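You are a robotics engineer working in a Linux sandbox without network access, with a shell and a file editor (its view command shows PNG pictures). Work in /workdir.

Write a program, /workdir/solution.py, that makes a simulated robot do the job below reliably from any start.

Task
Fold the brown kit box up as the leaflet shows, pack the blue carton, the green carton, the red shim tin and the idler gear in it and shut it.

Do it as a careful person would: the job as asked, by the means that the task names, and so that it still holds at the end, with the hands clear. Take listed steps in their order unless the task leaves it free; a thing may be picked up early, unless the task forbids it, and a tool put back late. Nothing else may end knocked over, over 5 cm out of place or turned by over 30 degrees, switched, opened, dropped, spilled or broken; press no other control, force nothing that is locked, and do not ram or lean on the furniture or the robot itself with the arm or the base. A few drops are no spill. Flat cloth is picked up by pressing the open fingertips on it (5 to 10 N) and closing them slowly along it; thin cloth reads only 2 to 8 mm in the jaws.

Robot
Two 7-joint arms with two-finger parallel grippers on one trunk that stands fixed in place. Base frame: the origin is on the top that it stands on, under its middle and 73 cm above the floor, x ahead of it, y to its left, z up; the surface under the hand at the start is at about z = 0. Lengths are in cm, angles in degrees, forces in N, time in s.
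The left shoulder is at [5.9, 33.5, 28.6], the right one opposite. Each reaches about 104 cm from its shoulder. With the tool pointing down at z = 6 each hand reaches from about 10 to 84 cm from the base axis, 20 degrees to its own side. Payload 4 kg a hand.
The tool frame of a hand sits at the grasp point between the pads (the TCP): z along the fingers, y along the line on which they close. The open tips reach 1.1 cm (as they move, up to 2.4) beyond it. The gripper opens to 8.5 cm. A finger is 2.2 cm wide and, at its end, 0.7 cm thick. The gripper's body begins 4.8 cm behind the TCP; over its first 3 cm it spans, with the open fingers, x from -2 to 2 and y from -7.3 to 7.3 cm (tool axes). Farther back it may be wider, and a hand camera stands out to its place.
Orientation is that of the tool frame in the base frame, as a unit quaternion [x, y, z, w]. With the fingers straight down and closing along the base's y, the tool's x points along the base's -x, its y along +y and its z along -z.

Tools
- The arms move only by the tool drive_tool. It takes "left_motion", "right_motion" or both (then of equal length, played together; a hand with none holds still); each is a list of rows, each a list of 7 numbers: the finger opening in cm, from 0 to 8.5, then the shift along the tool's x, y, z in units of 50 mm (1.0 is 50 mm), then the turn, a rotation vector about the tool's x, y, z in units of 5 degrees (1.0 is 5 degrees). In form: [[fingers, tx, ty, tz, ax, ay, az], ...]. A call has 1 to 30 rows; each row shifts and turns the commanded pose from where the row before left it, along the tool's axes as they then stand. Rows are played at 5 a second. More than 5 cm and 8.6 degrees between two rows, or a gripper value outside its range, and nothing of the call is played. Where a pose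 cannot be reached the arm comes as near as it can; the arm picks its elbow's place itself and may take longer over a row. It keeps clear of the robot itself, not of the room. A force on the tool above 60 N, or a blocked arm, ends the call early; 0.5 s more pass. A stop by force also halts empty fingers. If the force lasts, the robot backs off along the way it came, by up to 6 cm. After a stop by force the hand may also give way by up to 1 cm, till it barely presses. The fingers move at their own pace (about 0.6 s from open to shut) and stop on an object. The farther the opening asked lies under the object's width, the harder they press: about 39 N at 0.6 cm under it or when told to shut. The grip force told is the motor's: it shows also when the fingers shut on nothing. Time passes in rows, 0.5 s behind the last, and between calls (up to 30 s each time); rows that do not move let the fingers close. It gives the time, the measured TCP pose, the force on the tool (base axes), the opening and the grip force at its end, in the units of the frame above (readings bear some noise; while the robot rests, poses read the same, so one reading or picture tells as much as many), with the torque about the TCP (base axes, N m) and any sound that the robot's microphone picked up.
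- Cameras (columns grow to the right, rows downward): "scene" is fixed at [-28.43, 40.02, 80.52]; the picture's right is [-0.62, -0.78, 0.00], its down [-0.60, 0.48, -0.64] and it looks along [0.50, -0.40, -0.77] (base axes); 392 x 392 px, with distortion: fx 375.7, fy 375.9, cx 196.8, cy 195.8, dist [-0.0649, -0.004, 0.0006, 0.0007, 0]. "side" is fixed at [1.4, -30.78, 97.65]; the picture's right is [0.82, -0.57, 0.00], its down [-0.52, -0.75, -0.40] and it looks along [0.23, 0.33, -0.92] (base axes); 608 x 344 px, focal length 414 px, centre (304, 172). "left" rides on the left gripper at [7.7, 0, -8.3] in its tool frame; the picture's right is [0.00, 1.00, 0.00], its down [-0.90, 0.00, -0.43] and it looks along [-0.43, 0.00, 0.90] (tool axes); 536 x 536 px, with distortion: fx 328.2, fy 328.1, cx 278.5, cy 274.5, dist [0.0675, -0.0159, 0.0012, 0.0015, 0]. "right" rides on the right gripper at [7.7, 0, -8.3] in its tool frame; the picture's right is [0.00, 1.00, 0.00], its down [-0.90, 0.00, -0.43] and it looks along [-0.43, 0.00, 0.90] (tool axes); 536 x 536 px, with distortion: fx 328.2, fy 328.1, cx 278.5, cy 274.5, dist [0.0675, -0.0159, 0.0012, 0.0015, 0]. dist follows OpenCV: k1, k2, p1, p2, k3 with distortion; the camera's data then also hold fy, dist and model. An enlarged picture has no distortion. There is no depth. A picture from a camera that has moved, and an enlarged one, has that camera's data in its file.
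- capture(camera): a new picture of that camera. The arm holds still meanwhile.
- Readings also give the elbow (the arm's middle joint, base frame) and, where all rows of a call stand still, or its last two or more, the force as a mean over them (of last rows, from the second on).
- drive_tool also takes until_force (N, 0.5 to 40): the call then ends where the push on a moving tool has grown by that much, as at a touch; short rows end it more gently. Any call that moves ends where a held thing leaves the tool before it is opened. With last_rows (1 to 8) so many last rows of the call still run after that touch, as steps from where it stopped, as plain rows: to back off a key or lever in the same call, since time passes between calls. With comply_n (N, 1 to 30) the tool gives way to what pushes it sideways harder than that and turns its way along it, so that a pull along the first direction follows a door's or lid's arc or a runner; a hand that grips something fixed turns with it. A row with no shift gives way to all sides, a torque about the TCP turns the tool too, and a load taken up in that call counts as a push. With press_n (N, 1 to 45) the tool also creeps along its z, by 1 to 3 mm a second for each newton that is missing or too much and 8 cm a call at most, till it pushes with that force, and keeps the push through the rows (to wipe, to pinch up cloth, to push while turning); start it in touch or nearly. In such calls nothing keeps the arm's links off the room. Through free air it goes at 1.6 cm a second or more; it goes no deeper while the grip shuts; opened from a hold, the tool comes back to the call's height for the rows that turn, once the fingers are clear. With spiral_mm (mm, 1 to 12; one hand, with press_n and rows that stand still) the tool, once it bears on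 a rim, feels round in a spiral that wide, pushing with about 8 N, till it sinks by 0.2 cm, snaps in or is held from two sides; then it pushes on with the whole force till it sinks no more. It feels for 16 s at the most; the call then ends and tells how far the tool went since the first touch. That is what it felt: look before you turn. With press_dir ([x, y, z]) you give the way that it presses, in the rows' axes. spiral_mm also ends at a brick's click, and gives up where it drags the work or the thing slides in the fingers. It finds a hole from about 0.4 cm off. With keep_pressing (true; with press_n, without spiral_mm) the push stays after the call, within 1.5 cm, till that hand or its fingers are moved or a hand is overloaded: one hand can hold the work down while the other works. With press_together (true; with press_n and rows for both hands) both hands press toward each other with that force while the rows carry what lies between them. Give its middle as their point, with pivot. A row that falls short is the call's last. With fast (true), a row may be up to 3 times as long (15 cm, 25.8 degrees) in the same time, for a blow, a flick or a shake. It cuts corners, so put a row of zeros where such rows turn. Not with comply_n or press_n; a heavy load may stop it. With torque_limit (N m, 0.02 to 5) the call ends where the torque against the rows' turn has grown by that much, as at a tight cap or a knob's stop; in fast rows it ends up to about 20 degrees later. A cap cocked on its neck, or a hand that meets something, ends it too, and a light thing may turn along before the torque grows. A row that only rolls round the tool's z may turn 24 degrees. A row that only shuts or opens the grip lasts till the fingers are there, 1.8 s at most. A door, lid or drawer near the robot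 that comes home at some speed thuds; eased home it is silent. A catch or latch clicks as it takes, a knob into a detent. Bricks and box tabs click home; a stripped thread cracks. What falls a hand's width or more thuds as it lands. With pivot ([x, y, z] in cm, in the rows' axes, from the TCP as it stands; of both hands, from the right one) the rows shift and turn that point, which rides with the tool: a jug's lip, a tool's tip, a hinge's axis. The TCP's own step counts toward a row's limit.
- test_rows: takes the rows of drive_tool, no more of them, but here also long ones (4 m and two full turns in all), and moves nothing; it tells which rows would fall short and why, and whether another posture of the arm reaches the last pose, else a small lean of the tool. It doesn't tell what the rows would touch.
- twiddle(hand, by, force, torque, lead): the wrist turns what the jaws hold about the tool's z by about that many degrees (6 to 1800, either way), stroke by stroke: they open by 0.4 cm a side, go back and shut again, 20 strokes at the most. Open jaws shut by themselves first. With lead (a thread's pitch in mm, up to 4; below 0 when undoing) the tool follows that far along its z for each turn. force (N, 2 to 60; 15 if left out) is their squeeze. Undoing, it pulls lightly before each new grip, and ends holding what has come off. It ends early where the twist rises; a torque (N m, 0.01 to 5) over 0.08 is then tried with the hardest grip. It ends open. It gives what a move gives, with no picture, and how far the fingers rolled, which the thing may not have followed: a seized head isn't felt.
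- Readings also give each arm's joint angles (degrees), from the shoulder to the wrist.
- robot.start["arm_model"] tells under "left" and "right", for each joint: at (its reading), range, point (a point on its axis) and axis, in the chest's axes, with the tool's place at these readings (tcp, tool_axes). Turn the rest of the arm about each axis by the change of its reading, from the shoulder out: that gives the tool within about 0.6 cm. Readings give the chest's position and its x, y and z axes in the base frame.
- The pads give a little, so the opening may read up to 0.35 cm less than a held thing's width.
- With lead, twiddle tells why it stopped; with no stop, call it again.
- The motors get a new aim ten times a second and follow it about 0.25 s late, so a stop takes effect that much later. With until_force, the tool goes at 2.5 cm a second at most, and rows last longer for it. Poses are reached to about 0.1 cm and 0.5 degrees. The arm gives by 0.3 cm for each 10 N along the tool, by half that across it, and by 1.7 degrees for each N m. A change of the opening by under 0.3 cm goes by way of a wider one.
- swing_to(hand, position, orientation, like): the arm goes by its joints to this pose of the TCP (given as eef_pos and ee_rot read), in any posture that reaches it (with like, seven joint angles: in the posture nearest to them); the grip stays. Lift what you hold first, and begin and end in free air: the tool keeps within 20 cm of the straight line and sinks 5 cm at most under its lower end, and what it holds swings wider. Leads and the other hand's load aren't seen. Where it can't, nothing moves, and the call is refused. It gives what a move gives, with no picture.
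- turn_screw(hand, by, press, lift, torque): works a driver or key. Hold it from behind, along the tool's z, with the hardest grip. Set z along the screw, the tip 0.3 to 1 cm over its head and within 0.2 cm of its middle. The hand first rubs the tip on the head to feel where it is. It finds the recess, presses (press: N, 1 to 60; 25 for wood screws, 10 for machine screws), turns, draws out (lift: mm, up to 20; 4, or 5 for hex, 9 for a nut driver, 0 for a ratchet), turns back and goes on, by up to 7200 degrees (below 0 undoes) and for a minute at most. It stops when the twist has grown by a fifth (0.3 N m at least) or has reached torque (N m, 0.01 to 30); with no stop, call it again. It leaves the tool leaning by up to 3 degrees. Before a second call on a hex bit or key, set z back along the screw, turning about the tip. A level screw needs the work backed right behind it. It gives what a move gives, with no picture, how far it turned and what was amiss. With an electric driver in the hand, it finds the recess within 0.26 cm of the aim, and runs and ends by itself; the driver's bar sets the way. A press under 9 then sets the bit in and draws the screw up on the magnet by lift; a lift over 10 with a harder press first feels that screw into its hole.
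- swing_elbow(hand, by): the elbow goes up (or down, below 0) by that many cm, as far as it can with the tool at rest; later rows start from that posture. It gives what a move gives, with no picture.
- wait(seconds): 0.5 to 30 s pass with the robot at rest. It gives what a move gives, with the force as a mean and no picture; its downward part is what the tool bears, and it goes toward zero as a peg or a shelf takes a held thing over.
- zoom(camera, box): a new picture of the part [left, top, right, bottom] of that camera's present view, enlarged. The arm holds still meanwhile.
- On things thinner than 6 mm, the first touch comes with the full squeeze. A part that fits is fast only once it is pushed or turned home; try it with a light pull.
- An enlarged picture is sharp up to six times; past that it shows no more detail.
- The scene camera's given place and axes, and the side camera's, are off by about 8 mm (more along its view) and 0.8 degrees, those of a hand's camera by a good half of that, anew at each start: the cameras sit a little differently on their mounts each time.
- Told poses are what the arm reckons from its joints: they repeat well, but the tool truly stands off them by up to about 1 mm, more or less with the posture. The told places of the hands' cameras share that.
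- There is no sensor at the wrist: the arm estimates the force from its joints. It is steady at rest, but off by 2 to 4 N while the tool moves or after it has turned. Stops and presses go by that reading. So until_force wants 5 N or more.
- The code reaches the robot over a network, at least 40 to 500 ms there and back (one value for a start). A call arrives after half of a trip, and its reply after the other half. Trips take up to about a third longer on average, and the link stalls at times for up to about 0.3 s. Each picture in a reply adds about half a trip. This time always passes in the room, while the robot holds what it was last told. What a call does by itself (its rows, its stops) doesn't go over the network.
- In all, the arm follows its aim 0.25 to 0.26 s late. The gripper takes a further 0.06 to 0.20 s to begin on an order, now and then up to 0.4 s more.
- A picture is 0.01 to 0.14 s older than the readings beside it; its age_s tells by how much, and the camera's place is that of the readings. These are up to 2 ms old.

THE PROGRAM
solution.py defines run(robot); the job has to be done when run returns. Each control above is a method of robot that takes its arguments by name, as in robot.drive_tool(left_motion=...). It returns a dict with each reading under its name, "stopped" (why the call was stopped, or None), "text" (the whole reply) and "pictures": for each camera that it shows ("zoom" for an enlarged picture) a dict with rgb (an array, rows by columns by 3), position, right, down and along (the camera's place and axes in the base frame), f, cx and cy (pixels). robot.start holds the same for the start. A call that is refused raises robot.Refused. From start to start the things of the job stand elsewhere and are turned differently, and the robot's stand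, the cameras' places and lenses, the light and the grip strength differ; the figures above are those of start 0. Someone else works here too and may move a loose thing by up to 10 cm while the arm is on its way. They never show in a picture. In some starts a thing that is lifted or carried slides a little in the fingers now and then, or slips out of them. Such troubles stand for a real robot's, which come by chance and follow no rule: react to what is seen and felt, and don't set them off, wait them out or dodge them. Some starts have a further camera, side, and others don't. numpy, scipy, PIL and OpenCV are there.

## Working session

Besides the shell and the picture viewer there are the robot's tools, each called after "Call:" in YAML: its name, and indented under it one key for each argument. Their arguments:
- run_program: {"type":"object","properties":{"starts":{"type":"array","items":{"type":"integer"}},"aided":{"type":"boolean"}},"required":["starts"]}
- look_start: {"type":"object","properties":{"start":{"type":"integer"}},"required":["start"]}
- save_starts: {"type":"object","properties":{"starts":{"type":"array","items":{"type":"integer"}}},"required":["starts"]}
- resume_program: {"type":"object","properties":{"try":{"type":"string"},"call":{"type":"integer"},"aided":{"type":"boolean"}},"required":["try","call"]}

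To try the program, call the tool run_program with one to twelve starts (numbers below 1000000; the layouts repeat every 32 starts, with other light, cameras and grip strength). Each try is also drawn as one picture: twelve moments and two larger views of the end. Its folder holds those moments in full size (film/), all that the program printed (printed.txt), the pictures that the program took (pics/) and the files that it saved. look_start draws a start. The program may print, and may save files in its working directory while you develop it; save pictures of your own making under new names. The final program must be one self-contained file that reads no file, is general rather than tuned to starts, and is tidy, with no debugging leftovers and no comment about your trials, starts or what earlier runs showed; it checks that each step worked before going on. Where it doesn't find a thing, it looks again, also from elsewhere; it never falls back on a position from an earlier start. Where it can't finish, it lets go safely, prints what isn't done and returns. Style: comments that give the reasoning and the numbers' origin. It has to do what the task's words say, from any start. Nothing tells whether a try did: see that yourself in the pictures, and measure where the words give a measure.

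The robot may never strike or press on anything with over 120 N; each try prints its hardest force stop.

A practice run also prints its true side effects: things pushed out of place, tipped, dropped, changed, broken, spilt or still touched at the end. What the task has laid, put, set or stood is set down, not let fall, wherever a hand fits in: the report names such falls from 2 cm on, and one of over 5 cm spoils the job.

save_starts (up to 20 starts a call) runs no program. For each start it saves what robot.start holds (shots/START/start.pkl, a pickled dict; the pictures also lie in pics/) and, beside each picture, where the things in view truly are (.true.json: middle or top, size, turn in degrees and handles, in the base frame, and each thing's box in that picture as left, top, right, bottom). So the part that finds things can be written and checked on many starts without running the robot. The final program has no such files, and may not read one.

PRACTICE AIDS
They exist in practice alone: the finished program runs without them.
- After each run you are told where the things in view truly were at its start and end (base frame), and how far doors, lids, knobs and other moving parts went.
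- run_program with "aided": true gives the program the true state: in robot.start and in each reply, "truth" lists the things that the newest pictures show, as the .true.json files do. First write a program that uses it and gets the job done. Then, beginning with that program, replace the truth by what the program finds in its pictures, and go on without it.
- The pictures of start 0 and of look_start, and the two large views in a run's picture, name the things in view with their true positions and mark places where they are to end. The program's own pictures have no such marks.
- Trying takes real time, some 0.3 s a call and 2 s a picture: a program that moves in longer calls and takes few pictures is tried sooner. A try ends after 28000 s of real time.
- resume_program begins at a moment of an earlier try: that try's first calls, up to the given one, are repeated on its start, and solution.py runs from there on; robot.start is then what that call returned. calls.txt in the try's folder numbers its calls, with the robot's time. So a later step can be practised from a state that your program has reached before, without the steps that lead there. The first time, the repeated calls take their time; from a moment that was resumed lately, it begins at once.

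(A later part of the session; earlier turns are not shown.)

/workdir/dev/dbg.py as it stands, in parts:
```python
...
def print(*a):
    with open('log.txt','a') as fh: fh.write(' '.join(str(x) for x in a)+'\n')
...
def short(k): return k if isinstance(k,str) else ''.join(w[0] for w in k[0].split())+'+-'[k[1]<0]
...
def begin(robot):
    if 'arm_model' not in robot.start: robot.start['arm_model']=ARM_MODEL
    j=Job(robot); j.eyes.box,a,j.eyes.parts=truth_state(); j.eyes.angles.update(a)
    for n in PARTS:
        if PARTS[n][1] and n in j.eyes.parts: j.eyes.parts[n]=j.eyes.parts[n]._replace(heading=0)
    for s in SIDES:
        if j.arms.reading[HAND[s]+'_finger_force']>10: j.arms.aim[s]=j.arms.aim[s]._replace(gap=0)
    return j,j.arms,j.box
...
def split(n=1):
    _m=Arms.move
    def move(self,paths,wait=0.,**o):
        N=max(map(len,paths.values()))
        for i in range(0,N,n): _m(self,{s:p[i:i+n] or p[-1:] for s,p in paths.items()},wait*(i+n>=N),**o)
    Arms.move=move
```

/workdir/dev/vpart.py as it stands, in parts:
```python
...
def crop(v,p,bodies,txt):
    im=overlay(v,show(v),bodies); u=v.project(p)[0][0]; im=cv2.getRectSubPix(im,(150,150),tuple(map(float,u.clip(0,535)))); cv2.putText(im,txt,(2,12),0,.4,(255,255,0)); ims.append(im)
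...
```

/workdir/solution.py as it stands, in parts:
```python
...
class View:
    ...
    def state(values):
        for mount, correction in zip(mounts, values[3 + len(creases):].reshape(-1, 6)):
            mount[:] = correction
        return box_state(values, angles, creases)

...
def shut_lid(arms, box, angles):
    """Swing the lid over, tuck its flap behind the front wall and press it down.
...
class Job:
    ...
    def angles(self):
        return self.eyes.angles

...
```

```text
truly, at the start (base frame, cm): brown kit box middle [25.5, -4.3, 0.2], turned 72.0 degrees; blue carton middle [12.3, -24.2, 1.0], turned 84.0 degrees; brown kit box inside top [25.3, -4.2, 0.3], turned 72.0 degrees; green carton middle [30.9, -31.0, 0.9], turned 8.0 degrees; red shim tin middle [10.1, 18.1, 0.9], turned 17.0 degrees; idler gear middle [28.8, 16.7, 0.9], turned 26.0 degrees; brown kit box right front ear middle [37.8, 3.6, 0.2], turned to -0.0 degrees (shut 90.0, open 0.0); brown kit box right side middle [29.0, 6.5, 0.2], turned to 0.0 degrees (shut 90.0, open 0.0); brown kit box inner wall middle [38.8, -8.6, 0.2], turned to -0.0 degrees (shut 90.0, open 0.0); brown kit box wall top middle [36.4, -7.9, 0.2], turned to -0.0 degrees (shut 90.0, open 0.0); brown kit box front wall middle [34.1, -7.1, 0.2], turned to -0.0 degrees (shut 90.0, open 0.0); brown kit box left front ear middle [30.8, -17.9, 0.2], turned to -0.0 degrees (shut 90.0, open 0.0); brown kit box right back ear middle [20.4, 9.3, 0.2], turned to 0.0 degrees (shut 90.0, open 0.0); brown kit box back wall middle [16.8, -1.4, 0.2], turned to -0.0 degrees (shut 90.0, open 0.0); brown kit box left side middle [21.9, -15.0, 0.2], turned to 0.0 degrees (shut 90.0, open 0.0); brown kit box right lid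 wing middle [11.7, 11.1, 0.2], turned to 0.0 degrees (shut 90.0, open 0.0)
truly, at the end (base frame, cm): brown kit box middle [30.9, -1.1, 0.2], turned 110.0 degrees; blue carton middle [29.2, -5.7, 1.3], turned 20.0 degrees; brown kit box inside top [30.8, -1.2, 0.3], turned 110.0 degrees; green carton middle [34.2, -3.9, 1.2], turned 19.0 degrees; red shim tin middle [26.7, 1.4, 1.2], turned 57.0 degrees; idler gear middle [32.1, 3.2, 1.2], turned 57.0 degrees; brown kit box left lid wing middle [33.4, -9.4, 2.8], turned to 93.0 degrees (shut 90.0, open 0.0); brown kit box right front ear middle [34.9, 7.2, 2.3], turned to 89.5 degrees (shut 90.0, open 0.0); brown kit box left side middle [34.0, -9.8, 2.3], turned to 89.2 degrees (shut 90.0, open 0.0); brown kit box wall top middle [37.1, 1.1, 4.5], turned to 85.8 degrees (shut 90.0, open 0.0); brown kit box left front ear middle [39.3, -5.0, 2.3], turned to 89.5 degrees (shut 90.0, open 0.0); brown kit box front wall middle [37.4, 1.2, 2.3], turned to 89.3 degrees (shut 90.0, open 0.0); brown kit box right lid wing middle [27.6, 6.8, 2.8], turned to 94.8 degrees (shut 90.0, open 0.0); brown kit box lid flap middle [36.4, 0.8, 2.6], turned to 86.0 degrees (shut 90.0, open 0.0); brown kit box inner wall middle [36.8, 1.0, 2.4], turned to 93.2 degrees (shut 90.0, open 0.0); brown kit box right side middle [27.8, 7.5, 2.3], turned to 89.2 degrees (shut 90.0, open 0.0)
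truly, parts that move: brown kit box right front ear turns from 90 (shut) to 0 (open) degrees: -0 at the start, -70.1 to 161.4 on the way, 89.5 at the end; brown kit box right side turns from 90 (shut) to 0 (open) degrees: 0 at the start, 0 to 158.2 on the way, 89.2 at the end; brown kit box inner wall turns from 90 (shut) to 0 (open) degrees: -0 at the start, -0 to 107.9 on the way, 93.2 at the end; brown kit box wall top turns from 90 (shut) to 0 (open) degrees: -0 at the start, -0 to 97.8 on the way, 85.8 at the end; brown kit box front wall turns from 90 (shut) to 0 (open) degrees: -0 at the start, -0 to 90.7 on the way, 89.3 at the end; brown kit box left front ear turns from 90 (shut) to 0 (open) degrees: -0 at the start, -69.3 to 159 on the way, 89.5 at the end; brown kit box right back ear turns from 90 (shut) to 0 (open) degrees: 0 at the start, -70.1 to 162.6 on the way, 89.4 at the end; brown kit box back wall turns from 90 (shut) to 0 (open) degrees: -0 at the start, -0.6 to 90.6 on the way, 87.1 at the end
The box is folded, packed and shut.

start 156: the program ran to its end; ended at 652 s after 344 calls; force stops 0; side effects: none; picture: runs/086_start156/film.png
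truly, at the start (base frame, cm): brown kit box middle [24.5, -0.6, 0.2], turned 56.0 degrees; blue carton middle [0.7, -17.4, 1.0], turned 55.0 degrees; brown kit box inside top [24.4, -0.5, 0.3], turned 56.0 degrees; green carton middle [13.1, -22.6, 0.9], turned -67.0 degrees; red shim tin middle [20.4, 21.4, 0.9], turned -125.0 degrees; idler gear middle [24.0, 30.1, 0.9], turned 26.0 degrees; brown kit box inner wall middle [36.2, -8.4, 0.2], turned to 0.0 degrees (shut 90.0, open 0.0); brown kit box wall top middle [34.1, -7.0, 0.2], turned to -0.0 degrees (shut 90.0, open 0.0); brown kit box front wall middle [32.1, -5.6, 0.2], turned to -0.0 degrees (shut 90.0, open 0.0); brown kit box left front ear middle [26.0, -15.1, 0.2], turned to -0.0 degrees (shut 90.0, open 0.0); brown kit box right front ear middle [38.5, 3.7, 0.2], turned to -0.0 degrees (shut 90.0, open 0.0); brown kit box right side middle [30.8, 8.8, 0.2], turned to 0.0 degrees (shut 90.0, open 0.0); brown kit box right back ear middle [23.3, 13.8, 0.2], turned to 0.0 degrees (shut 90.0, open 0.0); brown kit box left side middle [18.2, -10.0, 0.2], turned to 0.0 degrees (shut 90.0, open 0.0); brown kit box right lid wing middle [15.3, 17.9, 0.2], turned to 0.0 degrees (shut 90.0, open 0.0)
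truly, at the end (base frame, cm): brown kit box middle [30.7, -0.7, 0.2], turned 109.0 degrees; blue carton middle [26.5, 1.5, 1.3], turned -69.0 degrees; brown kit box inside top [30.5, -0.7, 0.3], turned 109.0 degrees; green carton middle [28.9, -5.4, 1.2], turned -69.0 degrees; red shim tin middle [31.7, 3.6, 1.2], turned -86.0 degrees; idler gear middle [34.3, -3.5, 1.2], turned 55.0 degrees; brown kit box lid flap middle [25.0, -2.7, 17.6], turned to -6.0 degrees (shut 90.0, open 0.0); brown kit box left lid wing middle [27.6, -11.0, 9.6], turned to 90.9 degrees (shut 90.0, open 0.0); brown kit box right lid wing middle [21.9, 5.4, 9.6], turned to 89.7 degrees (shut 90.0, open 0.0); brown kit box wall top middle [36.9, 1.5, 4.5], turned to 83.7 degrees (shut 90.0, open 0.0); brown kit box left side middle [33.7, -9.3, 2.3], turned to 91.3 degrees (shut 90.0, open 0.0); brown kit box right front ear middle [34.8, 7.5, 2.2], turned to 89.6 degrees (shut 90.0, open 0.0); brown kit box lid middle [23.2, -3.3, 9.7], turned to 53.7 degrees (shut 90.0, open 0.0); brown kit box left front ear middle [39.0, -4.5, 2.2], turned to 89.6 degrees (shut 90.0, open 0.0); brown kit box front wall middle [37.2, 1.6, 2.3], turned to 89.4 degrees (shut 90.0, open 0.0); brown kit box inner wall middle [36.6, 1.4, 2.4], turned to 95.2 degrees (shut 90.0, open 0.0)
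truly, parts that move: brown kit box inner wall turns from 90 (shut) to 0 (open) degrees: 0 at the start, 0 to 111.8 on the way, 95.2 at the end; brown kit box wall top turns from 90 (shut) to 0 (open) degrees: -0 at the start, -0 to 97.6 on the way, 83.7 at the end; brown kit box front wall turns from 90 (shut) to 0 (open) degrees: -0 at the start, -0 to 90.7 on the way, 89.4 at the end; brown kit box left front ear turns from 90 (shut) to 0 (open) degrees: -0 at the start, -70.5 to 158.9 on the way, 89.6 at the end; brown kit box right front ear turns from 90 (shut) to 0 (open) degrees: -0 at the start, -70.1 to 158.6 on the way, 89.6 at the end; brown kit box right side turns from 90 (shut) to 0 (open) degrees: 0 at the start, 0 to 158.2 on the way, 91.2 at the end; brown kit box right back ear turns from 90 (shut) to 0 (open) degrees: 0 at the start, -70 to 162.3 on the way, 89.4 at the end; brown kit box left side turns from 90 (shut) to 0 (open) degrees: 0 at the start, 0 to 158.3 on the way, 91.3 at the end
Stopped: could not shut the lid. Not done: shutting the lid.

start 157: the program ran to its end; ended at 523 s after 265 calls; force stops 0; side effects: none; picture: runs/086_start157/film.png
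truly, at the start (base frame, cm): brown kit box middle [22.5, 0.5, 0.2], turned 95.0 degrees; blue carton middle [26.0, -25.8, 1.0], turned 0.0 degrees; brown kit box inside top [22.3, 0.4, 0.3], turned 95.0 degrees; green carton middle [17.7, -18.9, 0.9], turned 44.0 degrees; red shim tin middle [34.1, 27.4, 0.9], turned 35.0 degrees; idler gear middle [30.6, 35.8, 0.9], turned -81.0 degrees; brown kit box left front ear middle [32.6, -10.0, 0.2], turned to -0.0 degrees (shut 90.0, open 0.0); brown kit box inner wall middle [36.4, 1.6, 0.2], turned to 0.0 degrees (shut 90.0, open 0.0); brown kit box wall top middle [34.0, 1.4, 0.2], turned to -0.0 degrees (shut 90.0, open 0.0); brown kit box left side middle [23.4, -10.8, 0.2], turned to 0.0 degrees (shut 90.0, open 0.0); brown kit box front wall middle [31.5, 1.2, 0.2], turned to -0.0 degrees (shut 90.0, open 0.0); brown kit box right front ear middle [30.8, 12.5, 0.2], turned to -0.0 degrees (shut 90.0, open 0.0); brown kit box left back ear middle [14.4, -11.5, 0.2], turned to 0.0 degrees (shut 90.0, open 0.0); brown kit box right side middle [21.5, 11.7, 0.2], turned to 0.0 degrees (shut 90.0, open 0.0)
truly, at the end (base frame, cm): brown kit box middle [31.1, -1.2, 0.2], turned 110.0 degrees; blue carton middle [26.6, 1.2, 1.3], turned 20.0 degrees; brown kit box inside top [31.0, -1.2, 0.3], turned 110.0 degrees; green carton middle [29.2, -5.8, 1.2], turned 20.0 degrees; red shim tin middle [32.3, 3.3, 1.2], turned 65.0 degrees; idler gear middle [35.1, -3.7, 1.2], turned -62.0 degrees; brown kit box left lid wing middle [33.6, -9.4, 2.6], turned to 93.6 degrees (shut 90.0, open 0.0); brown kit box right front ear middle [35.2, 7.1, 2.3], turned to 89.5 degrees (shut 90.0, open 0.0); brown kit box left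 side middle [34.2, -9.7, 2.3], turned to 90.5 degrees (shut 90.0, open 0.0); brown kit box wall top middle [37.3, 1.1, 4.5], turned to 86.2 degrees (shut 90.0, open 0.0); brown kit box left front ear middle [39.5, -5.0, 2.3], turned to 89.6 degrees (shut 90.0, open 0.0); brown kit box front wall middle [37.7, 1.2, 2.3], turned to 89.3 degrees (shut 90.0, open 0.0); brown kit box inner wall middle [37.0, 1.0, 2.4], turned to 92.8 degrees (shut 90.0, open 0.0); brown kit box right side middle [28.0, 7.5, 2.3], turned to 90.0 degrees (shut 90.0, open 0.0); brown kit box right lid wing middle [27.8, 6.8, 2.7], turned to 94.3 degrees (shut 90.0, open 0.0); brown kit box lid flap middle [36.6, 0.8, 2.4], turned to 85.0 degrees (shut 90.0, open 0.0)
truly, parts that move: brown kit box left front ear turns from 90 (shut) to 0 (open) degrees: -0 at the start, -71.3 to 160.8 on the way, 89.6 at the end; brown kit box inner wall turns from 90 (shut) to 0 (open) degrees: 0 at the start, 0 to 109.2 on the way, 92.8 at the end; brown kit box wall top turns from 90 (shut) to 0 (open) degrees: -0 at the start, -0 to 97.7 on the way, 86.2 at the end; brown kit box left side turns from 90 (shut) to 0 (open) degrees: 0 at the start, 0 to 158.5 on the way, 90.5 at the end; brown kit box front wall turns from 90 (shut) to 0 (open) degrees: -0 at the start, -0 to 90.7 on the way, 89.3 at the end; brown kit box right front ear turns from 90 (shut) to 0 (open) degrees: -0 at the start, -70.1 to 159.9 on the way, 89.5 at the end; brown kit box left back ear turns from 90 (shut) to 0 (open) degrees: 0 at the start, -71.2 to 165.4 on the way, 89.4 at the end; brown kit box right side turns from 90 (shut) to 0 (open) degrees: 0 at the start, 0 to 158.2 on the way, 90 at the end
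The box is folded, packed and shut.

start 158: the program ran to its end; ended at 566 s after 274 calls; force stops 0; side effects: none; picture: runs/086_start158/film.png
truly, at the start (base frame, cm): brown kit box middle [22.5, -3.1, 0.2], turned 94.0 degrees; blue carton middle [26.1, -23.5, 1.0], turned -50.0 degrees; brown kit box inside top [22.4, -3.2, 0.3], turned 94.0 degrees; green carton middle [14.9, -26.7, 0.9], turned 32.0 degrees; red shim tin middle [18.8, 22.3, 0.9], turned 95.0 degrees; idler gear middle [31.4, 20.5, 0.9], turned -54.0 degrees; brown kit box right front ear middle [31.0, 8.8, 0.2], turned to -0.0 degrees (shut 90.0, open 0.0); brown kit box inner wall middle [36.5, -2.1, 0.2], turned to 0.0 degrees (shut 90.0, open 0.0); brown kit box wall top middle [34.1, -2.3, 0.2], turned to -0.0 degrees (shut 90.0, open 0.0); brown kit box front wall middle [31.6, -2.5, 0.2], turned to -0.0 degrees (shut 90.0, open 0.0); brown kit box left front ear middle [32.6, -13.7, 0.2], turned to -0.0 degrees (shut 90.0, open 0.0); brown kit box right side middle [21.7, 8.1, 0.2], turned to 0.0 degrees (shut 90.0, open 0.0); brown kit box left side middle [23.3, -14.4, 0.2], turned to 0.0 degrees (shut 90.0, open 0.0); brown kit box right back ear middle [12.7, 7.5, 0.2], turned to 0.0 degrees (shut 90.0, open 0.0)
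truly, at the end (base frame, cm): brown kit box middle [31.1, -1.2, 0.2], turned 109.0 degrees; blue carton middle [34.6, -3.8, 1.3], turned -71.0 degrees; brown kit box inside top [30.9, -1.3, 0.3], turned 109.0 degrees; green carton middle [29.2, -5.6, 1.2], turned 19.0 degrees; red shim tin middle [26.8, 1.6, 1.2], turned 123.0 degrees; idler gear middle [32.4, 3.4, 1.2], turned -25.0 degrees; brown kit box left lid wing middle [33.5, -9.5, 2.8], turned to 94.5 degrees (shut 90.0, open 0.0); brown kit box left side middle [34.1, -9.9, 2.3], turned to 89.2 degrees (shut 90.0, open 0.0); brown kit box right front ear middle [35.1, 7.0, 2.3], turned to 89.5 degrees (shut 90.0, open 0.0); brown kit box wall top middle [37.3, 1.0, 4.5], turned to 83.9 degrees (shut 90.0, open 0.0); brown kit box left front ear middle [39.4, -5.1, 2.3], turned to 89.5 degrees (shut 90.0, open 0.0); brown kit box front wall middle [37.6, 1.1, 2.3], turned to 89.3 degrees (shut 90.0, open 0.0); brown kit box right lid wing middle [27.8, 6.7, 2.8], turned to 94.9 degrees (shut 90.0, open 0.0); brown kit box lid flap middle [36.5, 0.7, 2.6], turned to 85.8 degrees (shut 90.0, open 0.0); brown kit box inner wall middle [36.9, 0.8, 2.4], turned to 95.1 degrees (shut 90.0, open 0.0); brown kit box right side middle [28.0, 7.4, 2.3], turned to 89.5 degrees (shut 90.0, open 0.0)
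truly, parts that move: brown kit box right front ear turns from 90 (shut) to 0 (open) degrees: -0 at the start, -65.8 to 160.6 on the way, 89.5 at the end; brown kit box inner wall turns from 90 (shut) to 0 (open) degrees: 0 at the start, 0 to 112.4 on the way, 95.1 at the end; brown kit box wall top turns from 90 (shut) to 0 (open) degrees: -0 at the start, -0 to 97.2 on the way, 83.9 at the end; brown kit box front wall turns from 90 (shut) to 0 (open) degrees: -0 at the start, -0 to 90.7 on the way, 89.3 at the end; brown kit box left front ear turns from 90 (shut) to 0 (open) degrees: -0 at the start, -70.3 to 160.2 on the way, 89.5 at the end; brown kit box right side turns from 90 (shut) to 0 (open) degrees: 0 at the start, -0.1 to 156.9 on the way, 89.5 at the end; brown kit box left side turns from 90 (shut) to 0 (open) degrees: 0 at the start, 0 to 158.2 on the way, 89.2 at the end; brown kit box right back ear turns from 90 (shut) to 0 (open) degrees: 0 at the start, -65.7 to 166.9 on the way, 89.3 at the end
The box is folded, packed and shut.

start 159: the program ran to its end; ended at 524 s after 264 calls; force stops 0; side effects: none; picture: runs/086_start159/film.png
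truly, at the start (base frame, cm): brown kit box middle [25.8, 4.0, 0.2], turned 92.0 degrees; blue carton middle [17.8, -17.1, 1.0], turned 82.0 degrees; brown kit box inside top [25.6, 4.0, 0.3], turned 92.0 degrees; green carton middle [8.0, -22.8, 0.9], turned -4.0 degrees; red shim tin middle [28.8, 34.9, 0.9], turned 161.0 degrees; idler gear middle [22.3, 24.4, 0.9], turned -35.0 degrees; brown kit box left front ear middle [35.5, -6.9, 0.2], turned to -0.0 degrees (shut 90.0, open 0.0); brown kit box inner wall middle [39.8, 4.6, 0.2], turned to -0.0 degrees (shut 90.0, open 0.0); brown kit box wall top middle [37.3, 4.5, 0.2], turned to -0.0 degrees (shut 90.0, open 0.0); brown kit box front wall middle [34.9, 4.4, 0.2], turned to -0.0 degrees (shut 90.0, open 0.0); brown kit box left side middle [26.2, -7.3, 0.2], turned to 0.0 degrees (shut 90.0, open 0.0); brown kit box right front ear middle [34.6, 15.7, 0.2], turned to -0.0 degrees (shut 90.0, open 0.0); brown kit box right side middle [25.4, 15.4, 0.2], turned to 0.0 degrees (shut 90.0, open 0.0); brown kit box left back ear middle [17.2, -7.6, 0.2], turned to 0.0 degrees (shut 90.0, open 0.0); brown kit box back wall middle [16.7, 3.7, 0.2], turned to -0.0 degrees (shut 90.0, open 0.0); brown kit box right back ear middle [16.4, 15.0, 0.2], turned to 0.0 degrees (shut 90.0, open 0.0)
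truly, at the end (base frame, cm): brown kit box middle [31.1, -1.2, 0.2], turned 109.0 degrees; blue carton middle [34.7, -3.8, 1.3], turned 109.0 degrees; brown kit box inside top [30.9, -1.2, 0.3], turned 109.0 degrees; green carton middle [29.5, -5.7, 1.2], turned -71.0 degrees; red shim tin middle [32.3, 3.3, 1.2], turned -179.0 degrees; idler gear middle [26.9, 1.3, 1.2], turned -56.0 degrees; brown kit box left lid wing middle [33.5, -9.4, 2.7], turned to 95.2 degrees (shut 90.0, open 0.0); brown kit box right front ear middle [35.2, 7.1, 2.3], turned to 89.5 degrees (shut 90.0, open 0.0); brown kit box left side middle [34.1, -9.8, 2.3], turned to 90.2 degrees (shut 90.0, open 0.0); brown kit box wall top middle [37.3, 1.0, 4.5], turned to 89.0 degrees (shut 90.0, open 0.0); brown kit box left front ear middle [39.4, -5.0, 2.3], turned to 89.5 degrees (shut 90.0, open 0.0); brown kit box front wall middle [37.6, 1.2, 2.3], turned to 89.3 degrees (shut 90.0, open 0.0); brown kit box lid flap middle [36.5, 0.8, 2.5], turned to 85.7 degrees (shut 90.0, open 0.0); brown kit box right lid wing middle [27.8, 6.8, 2.7], turned to 95.2 degrees (shut 90.0, open 0.0); brown kit box inner wall middle [36.9, 0.9, 2.4], turned to 90.1 degrees (shut 90.0, open 0.0); brown kit box right side middle [28.0, 7.5, 2.3], turned to 90.3 degrees (shut 90.0, open 0.0)
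truly, parts that move: brown kit box left front ear turns from 90 (shut) to 0 (open) degrees: -0 at the start, -68.7 to 160.6 on the way, 89.5 at the end; brown kit box inner wall turns from 90 (shut) to 0 (open) degrees: -0 at the start, -0 to 108.1 on the way, 90.1 at the end; brown kit box wall top turns from 90 (shut) to 0 (open) degrees: -0 at the start, -0 to 97.7 on the way, 89 at the end; brown kit box front wall turns from 90 (shut) to 0 (open) degrees: -0 at the start, -0 to 90.7 on the way, 89.3 at the end; brown kit box left side turns from 90 (shut) to 0 (open) degrees: 0 at the start, -0.1 to 157.7 on the way, 90.2 at the end; brown kit box right front ear turns from 90 (shut) to 0 (open) degrees: -0 at the start, -70.3 to 158.3 on the way, 89.5 at the end; brown kit box right side turns from 90 (shut) to 0 (open) degrees: 0 at the start, 0 to 158.2 on the way, 90.3 at the end; brown kit box left back ear turns from 90 (shut) to 0 (open) degrees: 0 at the start, -68.6 to 162.7 on the way, 89.4 at the end
The box is folded, packed and shut.

start 160: the program ran to its end; ended at 833 s after 392 calls; force stops 0; side effects: none; picture: runs/086_start160/film.png
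truly, at the start (base frame, cm): brown kit box middle [15.1, -2.5, 0.2], turned -106.0 degrees; blue carton middle [5.8, 23.5, 1.0], turned -68.0 degrees; brown kit box inside top [15.2, -2.5, 0.3], turned -106.0 degrees; green carton middle [17.5, 19.4, 0.9], turned 111.0 degrees; red shim tin middle [20.4, -21.4, 0.9], turned 103.0 degrees; idler gear middle [30.2, -24.5, 0.9], turned -14.0 degrees; leaflet middle [53.7, -2.6, 13.3], turned -88.0 degrees; brown kit box lid flap middle [39.8, -9.7, 0.2], turned to 0.0 degrees (shut 90.0, open 0.0); brown kit box right lid wing middle [29.4, -17.4, 0.2], turned to 0.0 degrees (shut 90.0, open 0.0); brown kit box lid middle [32.0, -7.4, 0.2], turned to -0.0 degrees (shut 90.0, open 0.0); brown kit box left lid wing middle [35.1, 2.4, 0.2], turned to 0.0 degrees (shut 90.0, open 0.0); brown kit box right back ear middle [20.6, -15.8, 0.2], turned to 0.0 degrees (shut 90.0, open 0.0); brown kit box left back ear middle [26.9, 5.9, 0.2], turned to 0.0 degrees (shut 90.0, open 0.0); brown kit box back wall middle [23.8, -5.0, 0.2], turned to -0.0 degrees (shut 90.0, open 0.0); brown kit box left side middle [18.2, 8.4, 0.2], turned to 0.0 degrees (shut 90.0, open 0.0)
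truly, at the end (base frame, cm): brown kit box middle [31.5, -1.3, 0.2], turned 110.0 degrees; blue carton middle [27.0, 1.2, 1.3], turned 20.0 degrees; brown kit box inside top [31.3, -1.3, 0.3], turned 110.0 degrees; green carton middle [34.8, -3.9, 1.2], turned 110.0 degrees; red shim tin middle [29.7, -5.5, 1.2], turned 101.0 degrees; idler gear middle [32.5, 3.3, 1.2], turned -3.0 degrees; brown kit box left lid wing middle [34.0, -9.4, 2.7], turned to 97.4 degrees (shut 90.0, open 0.0); brown kit box right front ear middle [35.4, 7.1, 2.3], turned to 89.5 degrees (shut 90.0, open 0.0); brown kit box left side middle [34.6, -9.9, 2.3], turned to 89.5 degrees (shut 90.0, open 0.0); brown kit box wall top middle [37.7, 1.0, 4.5], turned to 85.7 degrees (shut 90.0, open 0.0); brown kit box left front ear middle [39.9, -5.1, 2.3], turned to 89.5 degrees (shut 90.0, open 0.0); brown kit box front wall middle [38.0, 1.1, 2.3], turned to 89.3 degrees (shut 90.0, open 0.0); brown kit box inner wall middle [37.3, 0.9, 2.4], turned to 93.3 degrees (shut 90.0, open 0.0); brown kit box lid flap middle [36.9, 0.7, 2.5], turned to 85.6 degrees (shut 90.0, open 0.0); brown kit box right lid wing middle [28.1, 6.6, 2.7], turned to 95.4 degrees (shut 90.0, open 0.0); brown kit box right side middle [28.3, 7.3, 2.3], turned to 89.6 degrees (shut 90.0, open 0.0)
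truly, parts that move: brown kit box lid flap turns from 90 (shut) to 0 (open) degrees: 0 at the start, -1.2 to 97.7 on the way, 85.6 at the end; brown kit box right lid wing turns from 90 (shut) to 0 (open) degrees: 0 at the start, -0.5 to 172 on the way, 95.4 at the end; brown kit box lid turns from 90 (shut) to 0 (open) degrees: -0 at the start, -0.3 to 93.9 on the way, 93.9 at the end; brown kit box left lid wing turns from 90 (shut) to 0 (open) degrees: 0 at the start, -0.1 to 172 on the way, 97.4 at the end; brown kit box right back ear turns from 90 (shut) to 0 (open) degrees: 0 at the start, -68.9 to 166.1 on the way, 89.3 at the end; brown kit box left back ear turns from 90 (shut) to 0 (open) degrees: 0 at the start, -72.8 to 159.4 on the way, 89.3 at the end; brown kit box back wall turns from 90 (shut) to 0 (open) degrees: -0 at the start, -0.6 to 90.6 on the way, 87.2 at the end; brown kit box left side turns from 90 (shut) to 0 (open) degrees: 0 at the start, -0.1 to 159 on the way, 89.5 at the end
The box is folded, packed and shut.
```

```bash
cd /workdir
ls runs/086_start156/pics/*.png | xargs -n1 basename | tail -34 | tr '\n' ' ' | sed 's/.png//g'; echo; tail -95 runs/086_start156/calls.txt | awk '{printf "%s:%s:%s ", $1,$2,substr($4,1,2)}'; echo; python3 - <<'EOF'
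import glob
from PIL import Image
fs=sorted(glob.glob('runs/086_start156/pics/*.png'))[-12:]
names=[fs[i] for i in (0,2,4,1,3,5)]
o=Image.new('RGB',(1290,860))
for i,n in enumerate(names): o.paste(Image.open(n).convert('RGB').crop((70,80,470,480)).resize((430,430)),(430*(i%3),430*(i//3)))
o.save('v/chk156.png'); print(names)
EOF
```

```text
182_right 192_left 193_right 201_left 210_left 214_left 215_right 222_right 233_right 238_left 239_right 246_left 256_left 259_left 260_right 267_left 277_left 280_left 281_right 291_left 292_right 296_left 298_left 299_right 316_left 317_right 332_left 333_right 349_left 350_right 366_left 367_right 383_left 384_right 
250:478.1:sw 251:478.1:ca 252:478.2:ca 253:479.9:dr 254:482.2:dr 255:483.6:dr 256:483.6:ca 257:486.1:dr 258:486.2:ca 259:486.2:ca 260:487.8:dr 261:491.4:dr 262:493.0:dr 263:496.9:dr 264:501.1:dr 265:503.7:dr 266:506.3:dr 267:508.2:dr 268:509.2:dr 269:510.9:dr 270:513.3:dr 271:514.5:dr 272:515.2:dr 273:517.6:dr 274:519.4:sw 275:519.5:ca 276:519.6:ca 277:521.5:dr 278:525.0:dr 279:526.6:dr 280:528.9:dr 281:533.1:dr 282:535.2:dr 283:537.8:dr 284:539.7:dr 285:540.6:dr 286:542.9:dr 287:545.2:dr 288:546.3:dr 289:548.6:dr 290:548.7:ca 291:548.8:ca 292:550.7:dr 293:553.6:dr 294:555.2:dr 295:557.8:dr 296:561.9:dr 297:564.0:dr 298:566.6:dr 299:568.6:dr 300:569.6:dr 301:571.3:dr 302:573.7:dr 303:574.9:dr 304:577.3:dr 305:579.7:sw 306:579.7:ca 307:579.8:ca 308:581.8:dr 309:584.8:dr 310:586.4:dr 311:589.2:dr 312:593.4:dr 313:595.5:dr 314:598.1:dr 315:600.0:dr 316:601.0:dr 317:603.5:dr 318:605.8:dr 319:607.2:dr 320:609.6:dr 321:611.5:sw 322:611.5:ca 323:611.6:ca 324:614.6:dr 325:617.5:dr 326:619.0:dr 327:621.7:dr 328:625.9:dr 329:628.0:dr 330:631.3:dr 331:633.2:dr 332:634.2:dr 333:636.7:dr 334:639.0:dr 335:640.0:dr 336:642.4:dr 337:645.0:sw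 338:645.1:ca 339:645.2:ca 340:648.2:dr 341:649.2:dr 342:650.1:dr 343:651.0:dr 344:651.8:dr 
['runs/086_start156/pics/298_left.png', 'runs/086_start156/pics/316_left.png', 'runs/086_start156/pics/332_left.png', 'runs/086_start156/pics/299_right.png', 'runs/086_start156/pics/317_right.png', 'runs/086_start156/pics/333_right.png']
```

View /workdir/v/chk156.png

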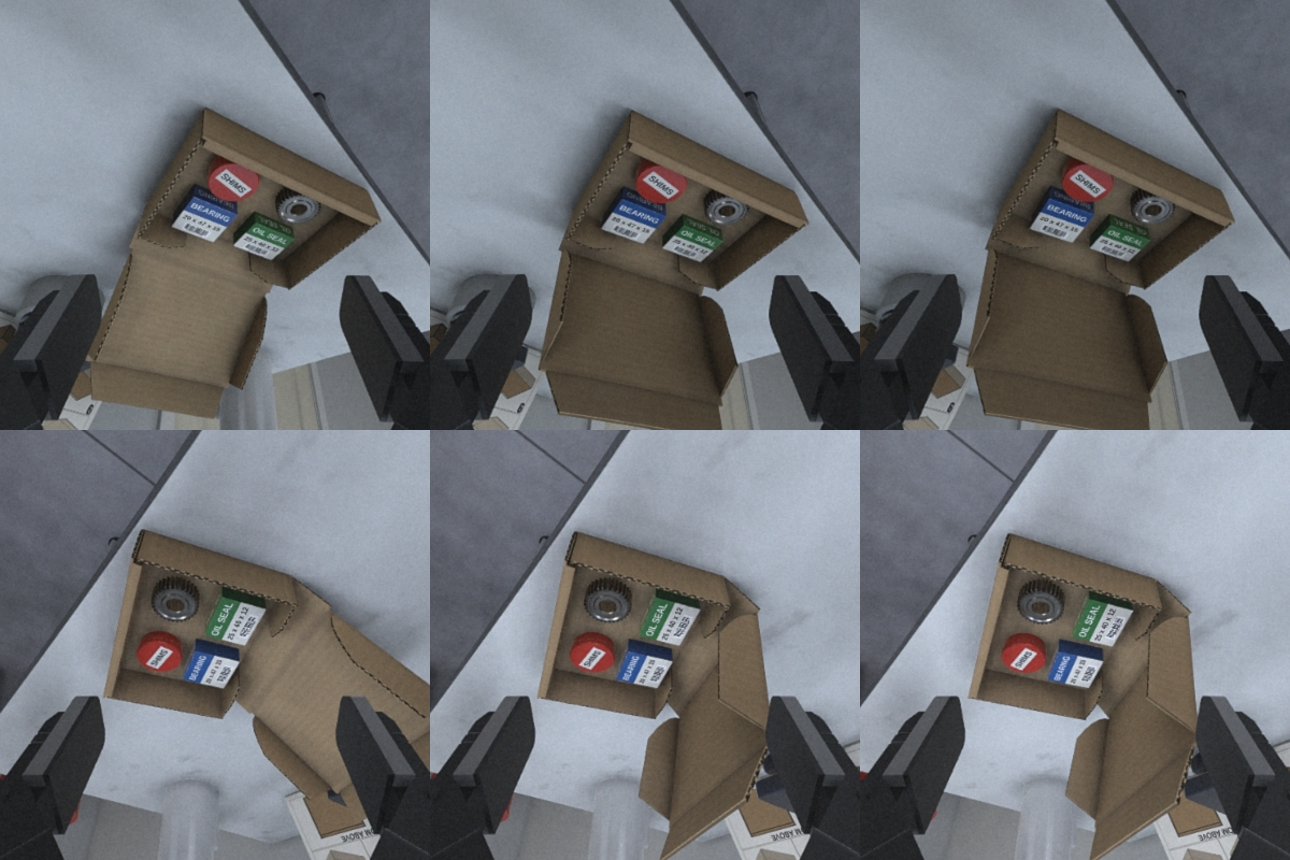

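```bash
cd /workdir && ls dev && cat dev/dbg.py && cat lgs
```

```text
4_job_045.py
cal.py
cal2.py
cam.py
cover.py
dbg.py
drop.py
e1.py
e10.py
e11.py
e12.py
e13.py
e2.py
e3.py
e4.py
e5.py
e6.py
e7.py
e8.py
e9.py
ed.py
eyes_truth.py
fake.py
flap_ok.py
gtest.py
kv.py
layouts.py
lib0.py
mont.py
pack_ok.py
pv.py
roll_ok.py
shut_ok.py
steps.py
vall.py
vany.py
vbox.py
verr.py
vfalse.py
vfar.py
vg.py
vis.py
vlid.py
vpart.py
vpin.py
x.py
x109.py
x_old109.py


# ======== debug layer
import pickle, time, traceback
def print(*a):
    with open('log.txt','a') as fh: fh.write(' '.join(str(x) for x in a)+'\n')
def f(v,n=1): return str(np.round(np.array(v,float),n).tolist()).replace(', ',',').replace('.0,',',').replace('.0]',']')
TR={}; SEEN={}; G={'n':0,'t':0,'call':0,'w0':time.time()}
NAMES={'front wall':'front','wall top':'top','inner wall':'inner','back wall':'back','lid':'lid','lid flap':'flap'}
for k_,w_ in((1,'right'),(-1,'left')):
    NAMES.update({w_+' side':('side',k_),w_+' front ear':('front ear',k_),w_+' back ear':('back ear',k_),w_+' lid wing':('wing',k_)})
def short(k): return k if isinstance(k,str) else ''.join(w[0] for w in k[0].split())+'+-'[k[1]<0]
def absorb(r):
    for t in r.get('truth') or []: TR[t['name'].replace('brown kit box','').strip() or 'box']=t
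def truth_state():
    b=TR['box']
    return (Frame(*b['centre'][:2],wrap(b['yaw']-90)),{v:TR.get(k,{}).get('now',0) for k,v in NAMES.items()},
            {n:Frame(*TR[n]['centre'][:2],TR[n]['yaw']) for n in PARTS if n in TR})
def keep(tag,P):
    G['n']+=1
    if FAKE: return
    Q={c:{k:(cv2.imencode('.png',v)[1] if k=='rgb' else v) for k,v in p.items()} for c,p in P.items()}
    T=None
    if TR: b,a,p=truth_state(); T=(tuple(b),a,{k:tuple(v) for k,v in p.items()},dict(TR))
    pickle.dump((Q,T),open(f"k{G['n']:03d}_{tag}.pkl",'wb'))
def state(tag):
    o=''
    if TR:
        b,a,P=truth_state()
        for n,p in P.items():
            if n in SEEN and np.hypot(p.x-SEEN[n].x,p.y-SEEN[n].y)>2.2: tag+=f' [{n[0]}{f(b.local((p.x,p.y,0))[:2] if np.hypot(p.x-b.x,p.y-b.y)<9 else p[:2])}]'
            SEEN[n]=p
        o=f(b)+' '+' '.join(f'{short(k)}={v:.0f}' for k,v in a.items() if abs(v-SEEN.get(k,0))>1.5 and not SEEN.update({k:v}))
    print(f"#{G['call']} t{G['t']:.0f} {tag}",o)
FAKE=False; VERBOSE=set(); G['in']=[]
_call=Arms.call
def call(self,control,**kw):
    r=_call(self,control,**kw); absorb(r); G['call']+=1; G['t']=r.get('t',G['t'])
    if control=='capture': keep(G.get('tag','look'),r['pictures'])
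    if r.get('stopped'): print('   STOP',G['call'],str(r['stopped']).replace('the force on the tool changed by as much as was asked','touch')[:90].split('; the commanded')[0])
    for l in r['text'].split('\n'):
        if 'out of reach' in l or 'heard' in l: print('   NOTE',G['call'],l[:170])
    if control=='drive_tool' and G['in'] and G['in'][-1] not in('measure','survey') and not FAKE:
        b=G['job'].box; o=f"#{G['call']} {G['in'][0]} "+' '.join(f"{HAND[s][0]}{f(b.local(self.pose(s)[0]+self.pose(s)[1][:,2]*2.39))}F{f(r[HAND[s]+'_ft_force'],0)}g{self.gap(s)}" for s in SIDES if HAND[s]+'_motion' in kw)
        if TR:
            tb,ta,_=truth_state(); S=G.setdefault('seen',{})
            o+=' '+f([*b.local((tb.x,tb.y,0))[:2],wrap(tb.heading-b.heading)])+' '+' '.join(f'{short(k)}={v:.0f}' for k,v in ta.items() if abs(v-S.get(k,0))>1.5 and not S.update({k:v}))
        with open('v.txt','a') as fh: fh.write(o.replace('g0.0','')+'\n')
    if control=='drive_tool' and VERBOSE&set(G['in']):
        b=G['job'].box
        state('  . '+' '.join(f"{HAND[s][0]}{f(b.local(self.pose(s)[0]+self.pose(s)[1][:,2]*2.39))}F{f(r[HAND[s]+'_ft_force'],0)}g{self.gap(s)}" for s in SIDES if HAND[s]+'_motion' in kw))
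    return r
Arms.call=call
def traced(fn):
    def g(*a,**k):
        G['in'].append(fn.__name__)
        try: return fn(*a,**k)
        finally:
            G['in'].pop(); G.setdefault('did',[]).append(fn.__name__)
            if fn.__name__ in('measure','survey','raise_lid','fold_wing'): state(','.join(x for x in G.pop('did') if x!='measure')+G.pop('pin','')+G.pop('fit',''))
    return g
for n_ in 'drag raise_side fold_ear roll_front catch_front lock_front carry raise_lid fold_wing fold_flap shut_lid'.split(): globals()[n_]=traced(globals()[n_])
Eyes.measure=traced(Eyes.measure); Eyes.survey=traced(Eyes.survey); Job.transfer=traced(Job.transfer)
_fit=fit_box; _find=find_box
def fit_box(views,box,angles,creases,mounts=()):
    r=_fit(views,box,angles,creases,mounts); return told(*r,creases,mounts) if len(mounts) else r
def find_box(views,guesses,creases): return told(*_find(views,guesses,creases),creases,())
def told(b,a,q,creases,mounts):
    G['fit']=f' q{q:.2f}'
    if TR:
        tb,ta,_=truth_state(); e=vec(b.x-tb.x,b.y-tb.y,wrap(b.heading-tb.heading))
        if np.hypot(*e[:2])>.35 or abs(e[2])>1.5: G['fit']+=' ERR'+f(e)
    else: G['fit']+=f(b)+f([a[c] for c in creases],0)
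    if q<.7: print('   LOWQ',G['fit'],f(b),f([a[c] for c in creases],0))
    if len(mounts): pickle.dump(dict(zip(SIDES,mounts)),open('mount.p','wb'))
    return b,a,q
_pin=Eyes.pinpoint
def pin(self,s,expected,ways,floor=0.):
    G['tag']='pin_'+(list(expected)[0].split()[0] if len(expected)==1 else 'all')
    try: _pin(self,s,expected,ways,floor)
    finally: G.pop('tag')
    for name in expected:
        p=self.parts.get(name)
        if not p: G['pin']=G.get('pin','')+f' {name[0]} MISS'; continue
        t=truth_state()[2].get(name,p) if TR else p
        G['pin']=G.get('pin','')+f' {name[0]} e{p.distance(t):.1f}'+(f(self.box.local((t.x,t.y,0))[:2]) if floor else '')
Frame.local=lambda self,points:(np.asarray(points, float) - (self.x, self.y, 0)) @ turn("z", self.heading)
Eyes.pinpoint=pin
_init=Job.__init__
def init(self,robot): G['job']=self; _init(self,robot)
Job.__init__=init
_run=run
def run(robot):
    absorb(robot.start)
    try: (globals().get('experiment') or _run)(robot)
    except GiveUp as e: print("GIVEUP",e)
    except Exception: print(traceback.format_exc()[-900:].replace("  File","  file"))
    state('end'); print('wall',round(time.time()-G['w0']))

def rep(tag=''):
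    a=G['job'].arms; b=G['job'].box; r=a.reading
    state(f'{tag} '+' '.join(f"{HAND[s][0]}{f(b.local(a.pose(s)[0]+a.pose(s)[1][:,2]*2.39),2)}F{f(r[HAND[s]+'_ft_force'],0)}g{a.gap(s)}" for s in SIDES))
def snap(p,size=20,cam='scene'):
    a=G['job'].arms; c=a.call('capture',camera=cam)['pictures'][cam]
    d=G['job'].box.world(p)-c['position']; z=d@c['along']; u=c['cx']+c['f']*(d@c['right'])/z; v=c['cy']+c['f']*(d@c['down'])/z; h=size/2*c['f']/z
    H,W=c['rgb'].shape[:2]
    try: a.call('zoom',camera=cam,box=[int(max(u-h,0)),int(max(v-h,0)),int(min(u+h,W)),int(min(v+h,H))])
    except Trouble as e: print(e)
def begin(robot):
    if 'arm_model' not in robot.start: robot.start['arm_model']=ARM_MODEL
    j=Job(robot); j.eyes.box,a,j.eyes.parts=truth_state(); j.eyes.angles.update(a)
    for n in PARTS:
        if PARTS[n][1] and n in j.eyes.parts: j.eyes.parts[n]=j.eyes.parts[n]._replace(heading=0)
    for s in SIDES:
        if j.arms.reading[HAND[s]+'_finger_force']>10: j.arms.aim[s]=j.arms.aim[s]._replace(gap=0)
    return j,j.arms,j.box
ARM_MODEL={'left': {'at': [27.89, 25.01, 56.83, 81.3, -20.82, 84.7, -151.73], 'range': [[-175.0, 175.0], [-126.0, 126.0], [-175.0, 175.0], [2.0, 145.0], [-175.0, 175.0], [-117.0, 117.0], [-175.0, 175.0]], 'point': [[6.0, 33.0, -12.83], [6.25, 33.48, 0.0], [14.41, 29.88, 19.07], [22.54, 25.18, 37.91], [41.07, 34.49, 35.77], [50.37, 39.47, 34.8], [50.39, 39.46, 18.06]], 'axis': [[0.0, 0.0, -1.0], [0.4678, 0.8838, 0.0], [0.3737, -0.1978, 0.9062], [-0.4145, 0.8384, 0.3539], [0.8768, 0.4721, -0.0916], [-0.4741, 0.8805, 0.0], [0.0008, 0.0004, -1.0]], 'slides': [False, False, False, False, False, False, False], 'tcp': [50.4, 39.47, 3.85], 'tool_axes': [[-1.0, -0.0005, -0.0008], [-0.0005, 1.0, 0.0004], [0.0008, 0.0004, -1.0]]}, 'right': {'at':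 [38.06, 18.11, -6.31, 89.7, 2.06, 72.3, 135.31], 'range': [[-175.0, 175.0], [-126.0, 126.0], [-175.0, 175.0], [2.0, 145.0], [-175.0, 175.0], [-117.0, 117.0], [-175.0, 175.0]], 'point': [[6.0, -33.0, -12.83], [6.33, -33.42, 0.0], [11.87, -29.89, 20.0], [16.58, -25.41, 40.02], [30.25, -10.99, 33.71], [37.42, -3.88, 30.49], [37.41, -3.86, 13.74]], 'axis': [[0.0, 0.0, 1.0], [-0.6165, 0.7874, 0.0], [-0.2447, -0.1916, -0.9505], [-0.6949, 0.7183, 0.0341], [-0.6774, -0.6699, 0.3039], [-0.7032, 0.711, -0.0002], [-0.0002, 0.0, 1.0]], 'slides': [False, False, False, False, False, False, False], 'tcp': [37.41, -3.86, -0.46], 'tool_axes': [[-1.0, 0.0002, -0.0002], [0.0002, 1.0, 0.0], [0.0002, 0.0, -1.0]]}}

def once():
    _a=Job.achieve
    Job.achieve=lambda s,w,a,d,c=(),tries=1:_a(s,w,a,d,c,tries if tries>4 else (1 if 'lock' in w else 2))

def split(n=1):
    _m=Arms.move
    def move(self,paths,wait=0.,**o):
        N=max(map(len,paths.values()))
        for i in range(0,N,n): _m(self,{s:p[i:i+n] or p[-1:] for s,p in paths.items()},wait*(i+n>=N),**o)
    Arms.move=move
#!/bin/bash
# short log: only the unusual lines
n=$(ls /workdir/runs | tail -1 | cut -c1-3); date +%T
for d in /workdir/runs/${1:-$n}_*; do echo "== $(basename $d) $(grep -c catch_front $d/log.txt)c $(grep -c drag $d/log.txt)d"; grep -E "MISS|STOP|Trouble|Stopped|Error|shut_lid|press_lid| e[1-9]|^#.*ERR|^#.*q0\.[0-7]|reach" $d/log.txt | grep -v "row 1[56].*\(touch\|left the\)" | cut -c1-${2:-140} | head -${3:-14}; done
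```

```bash
cd /workdir && cat > dev/x156.py <<'EOF'

def experiment(robot):
    j,a,b=begin(robot)
    state('begin')
    print({short(k):round(v,1) for k,v in j.angles.items()})
    VERBOSE.add('shut_lid'); split(1)
    try: shut_lid(a,b,j.angles)
    except Trouble as t: print('Trouble',t)
EOF
./mk dev/x156.py
```

```text
(no output)
```

Call:
resume_program:
  try: "086_start156"
  call: 260
  aided: true

```text
start 156: the program ran to its end; ended at 529 s after 35 calls; force stops 0; side effects: kit box flap is still touched; kit box back is still touched; picture: runs/087_start156/film.png
truly, at the start (base frame, cm): brown kit box middle [24.5, -0.6, 0.2], turned 56.0 degrees; blue carton middle [0.7, -17.4, 1.0], turned 55.0 degrees; brown kit box inside top [24.4, -0.5, 0.3], turned 56.0 degrees; green carton middle [13.1, -22.6, 0.9], turned -67.0 degrees; red shim tin middle [20.4, 21.4, 0.9], turned -125.0 degrees; idler gear middle [24.0, 30.1, 0.9], turned 26.0 degrees; brown kit box inner wall middle [36.2, -8.4, 0.2], turned to 0.0 degrees (shut 90.0, open 0.0); brown kit box wall top middle [34.1, -7.0, 0.2], turned to -0.0 degrees (shut 90.0, open 0.0); brown kit box front wall middle [32.1, -5.6, 0.2], turned to -0.0 degrees (shut 90.0, open 0.0); brown kit box left front ear middle [26.0, -15.1, 0.2], turned to -0.0 degrees (shut 90.0, open 0.0); brown kit box right front ear middle [38.5, 3.7, 0.2], turned to -0.0 degrees (shut 90.0, open 0.0); brown kit box right side middle [30.8, 8.8, 0.2], turned to 0.0 degrees (shut 90.0, open 0.0); brown kit box right back ear middle [23.3, 13.8, 0.2], turned to 0.0 degrees (shut 90.0, open 0.0); brown kit box left side middle [18.2, -10.0, 0.2], turned to 0.0 degrees (shut 90.0, open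 0.0); brown kit box right lid wing middle [15.3, 17.9, 0.2], turned to 0.0 degrees (shut 90.0, open 0.0)
truly, at the end (base frame, cm): brown kit box middle [31.5, -1.7, 0.2], turned 104.0 degrees; blue carton middle [28.0, 1.3, 1.3], turned -78.0 degrees; brown kit box inside top [31.4, -1.8, 0.3], turned 104.0 degrees; green carton middle [30.3, -5.8, 1.2], turned -70.0 degrees; red shim tin middle [32.9, 2.5, 1.2], turned -91.0 degrees; idler gear middle [35.2, -4.6, 1.2], turned 50.0 degrees; brown kit box lid flap middle [36.5, -0.5, 5.1], turned to 108.0 degrees (shut 90.0, open 0.0); brown kit box wall top middle [37.9, -0.1, 4.5], turned to 83.7 degrees (shut 90.0, open 0.0); brown kit box back wall middle [24.7, -3.5, 2.3], turned to 85.9 degrees (shut 90.0, open 0.0); brown kit box left back ear middle [26.8, -9.9, 2.3], turned to 89.2 degrees (shut 90.0, open 0.0); brown kit box inner wall middle [37.6, -0.2, 2.4], turned to 95.3 degrees (shut 90.0, open 0.0); brown kit box front wall middle [38.3, -0.1, 2.3], turned to 89.3 degrees (shut 90.0, open 0.0); brown kit box lid middle [30.7, -2.0, 5.6], turned to 83.3 degrees (shut 90.0, open 0.0); brown kit box right front ear middle [36.4, 6.1, 2.3], turned to 89.5 degrees (shut 90.0, open 0.0); brown kit box left front ear middle [39.5, -6.4, 2.3], turned to 89.5 degrees (shut 90.0, open 0.0); brown kit box left lid wing middle [33.3, -10.2, 4.1], turned to 91.4 degrees (shut 90.0, open 0.0)
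truly, parts that move: brown kit box inner wall turns from 90 (shut) to 0 (open) degrees: 0 at the start, 0 to 111.8 on the way, 95.3 at the end; brown kit box wall top turns from 90 (shut) to 0 (open) degrees: -0 at the start, -0 to 97.6 on the way, 83.7 at the end; brown kit box front wall turns from 90 (shut) to 0 (open) degrees: -0 at the start, -0 to 90.7 on the way, 89.3 at the end; brown kit box left front ear turns from 90 (shut) to 0 (open) degrees: -0 at the start, -70.5 to 158.9 on the way, 89.5 at the end; brown kit box right front ear turns from 90 (shut) to 0 (open) degrees: -0 at the start, -70.1 to 158.6 on the way, 89.5 at the end; brown kit box right side turns from 90 (shut) to 0 (open) degrees: 0 at the start, 0 to 158.2 on the way, 89.1 at the end; brown kit box right back ear turns from 90 (shut) to 0 (open) degrees: 0 at the start, -70 to 162.3 on the way, 89.1 at the end; brown kit box left side turns from 90 (shut) to 0 (open) degrees: 0 at the start, 0 to 158.3 on the way, 89 at the end
```

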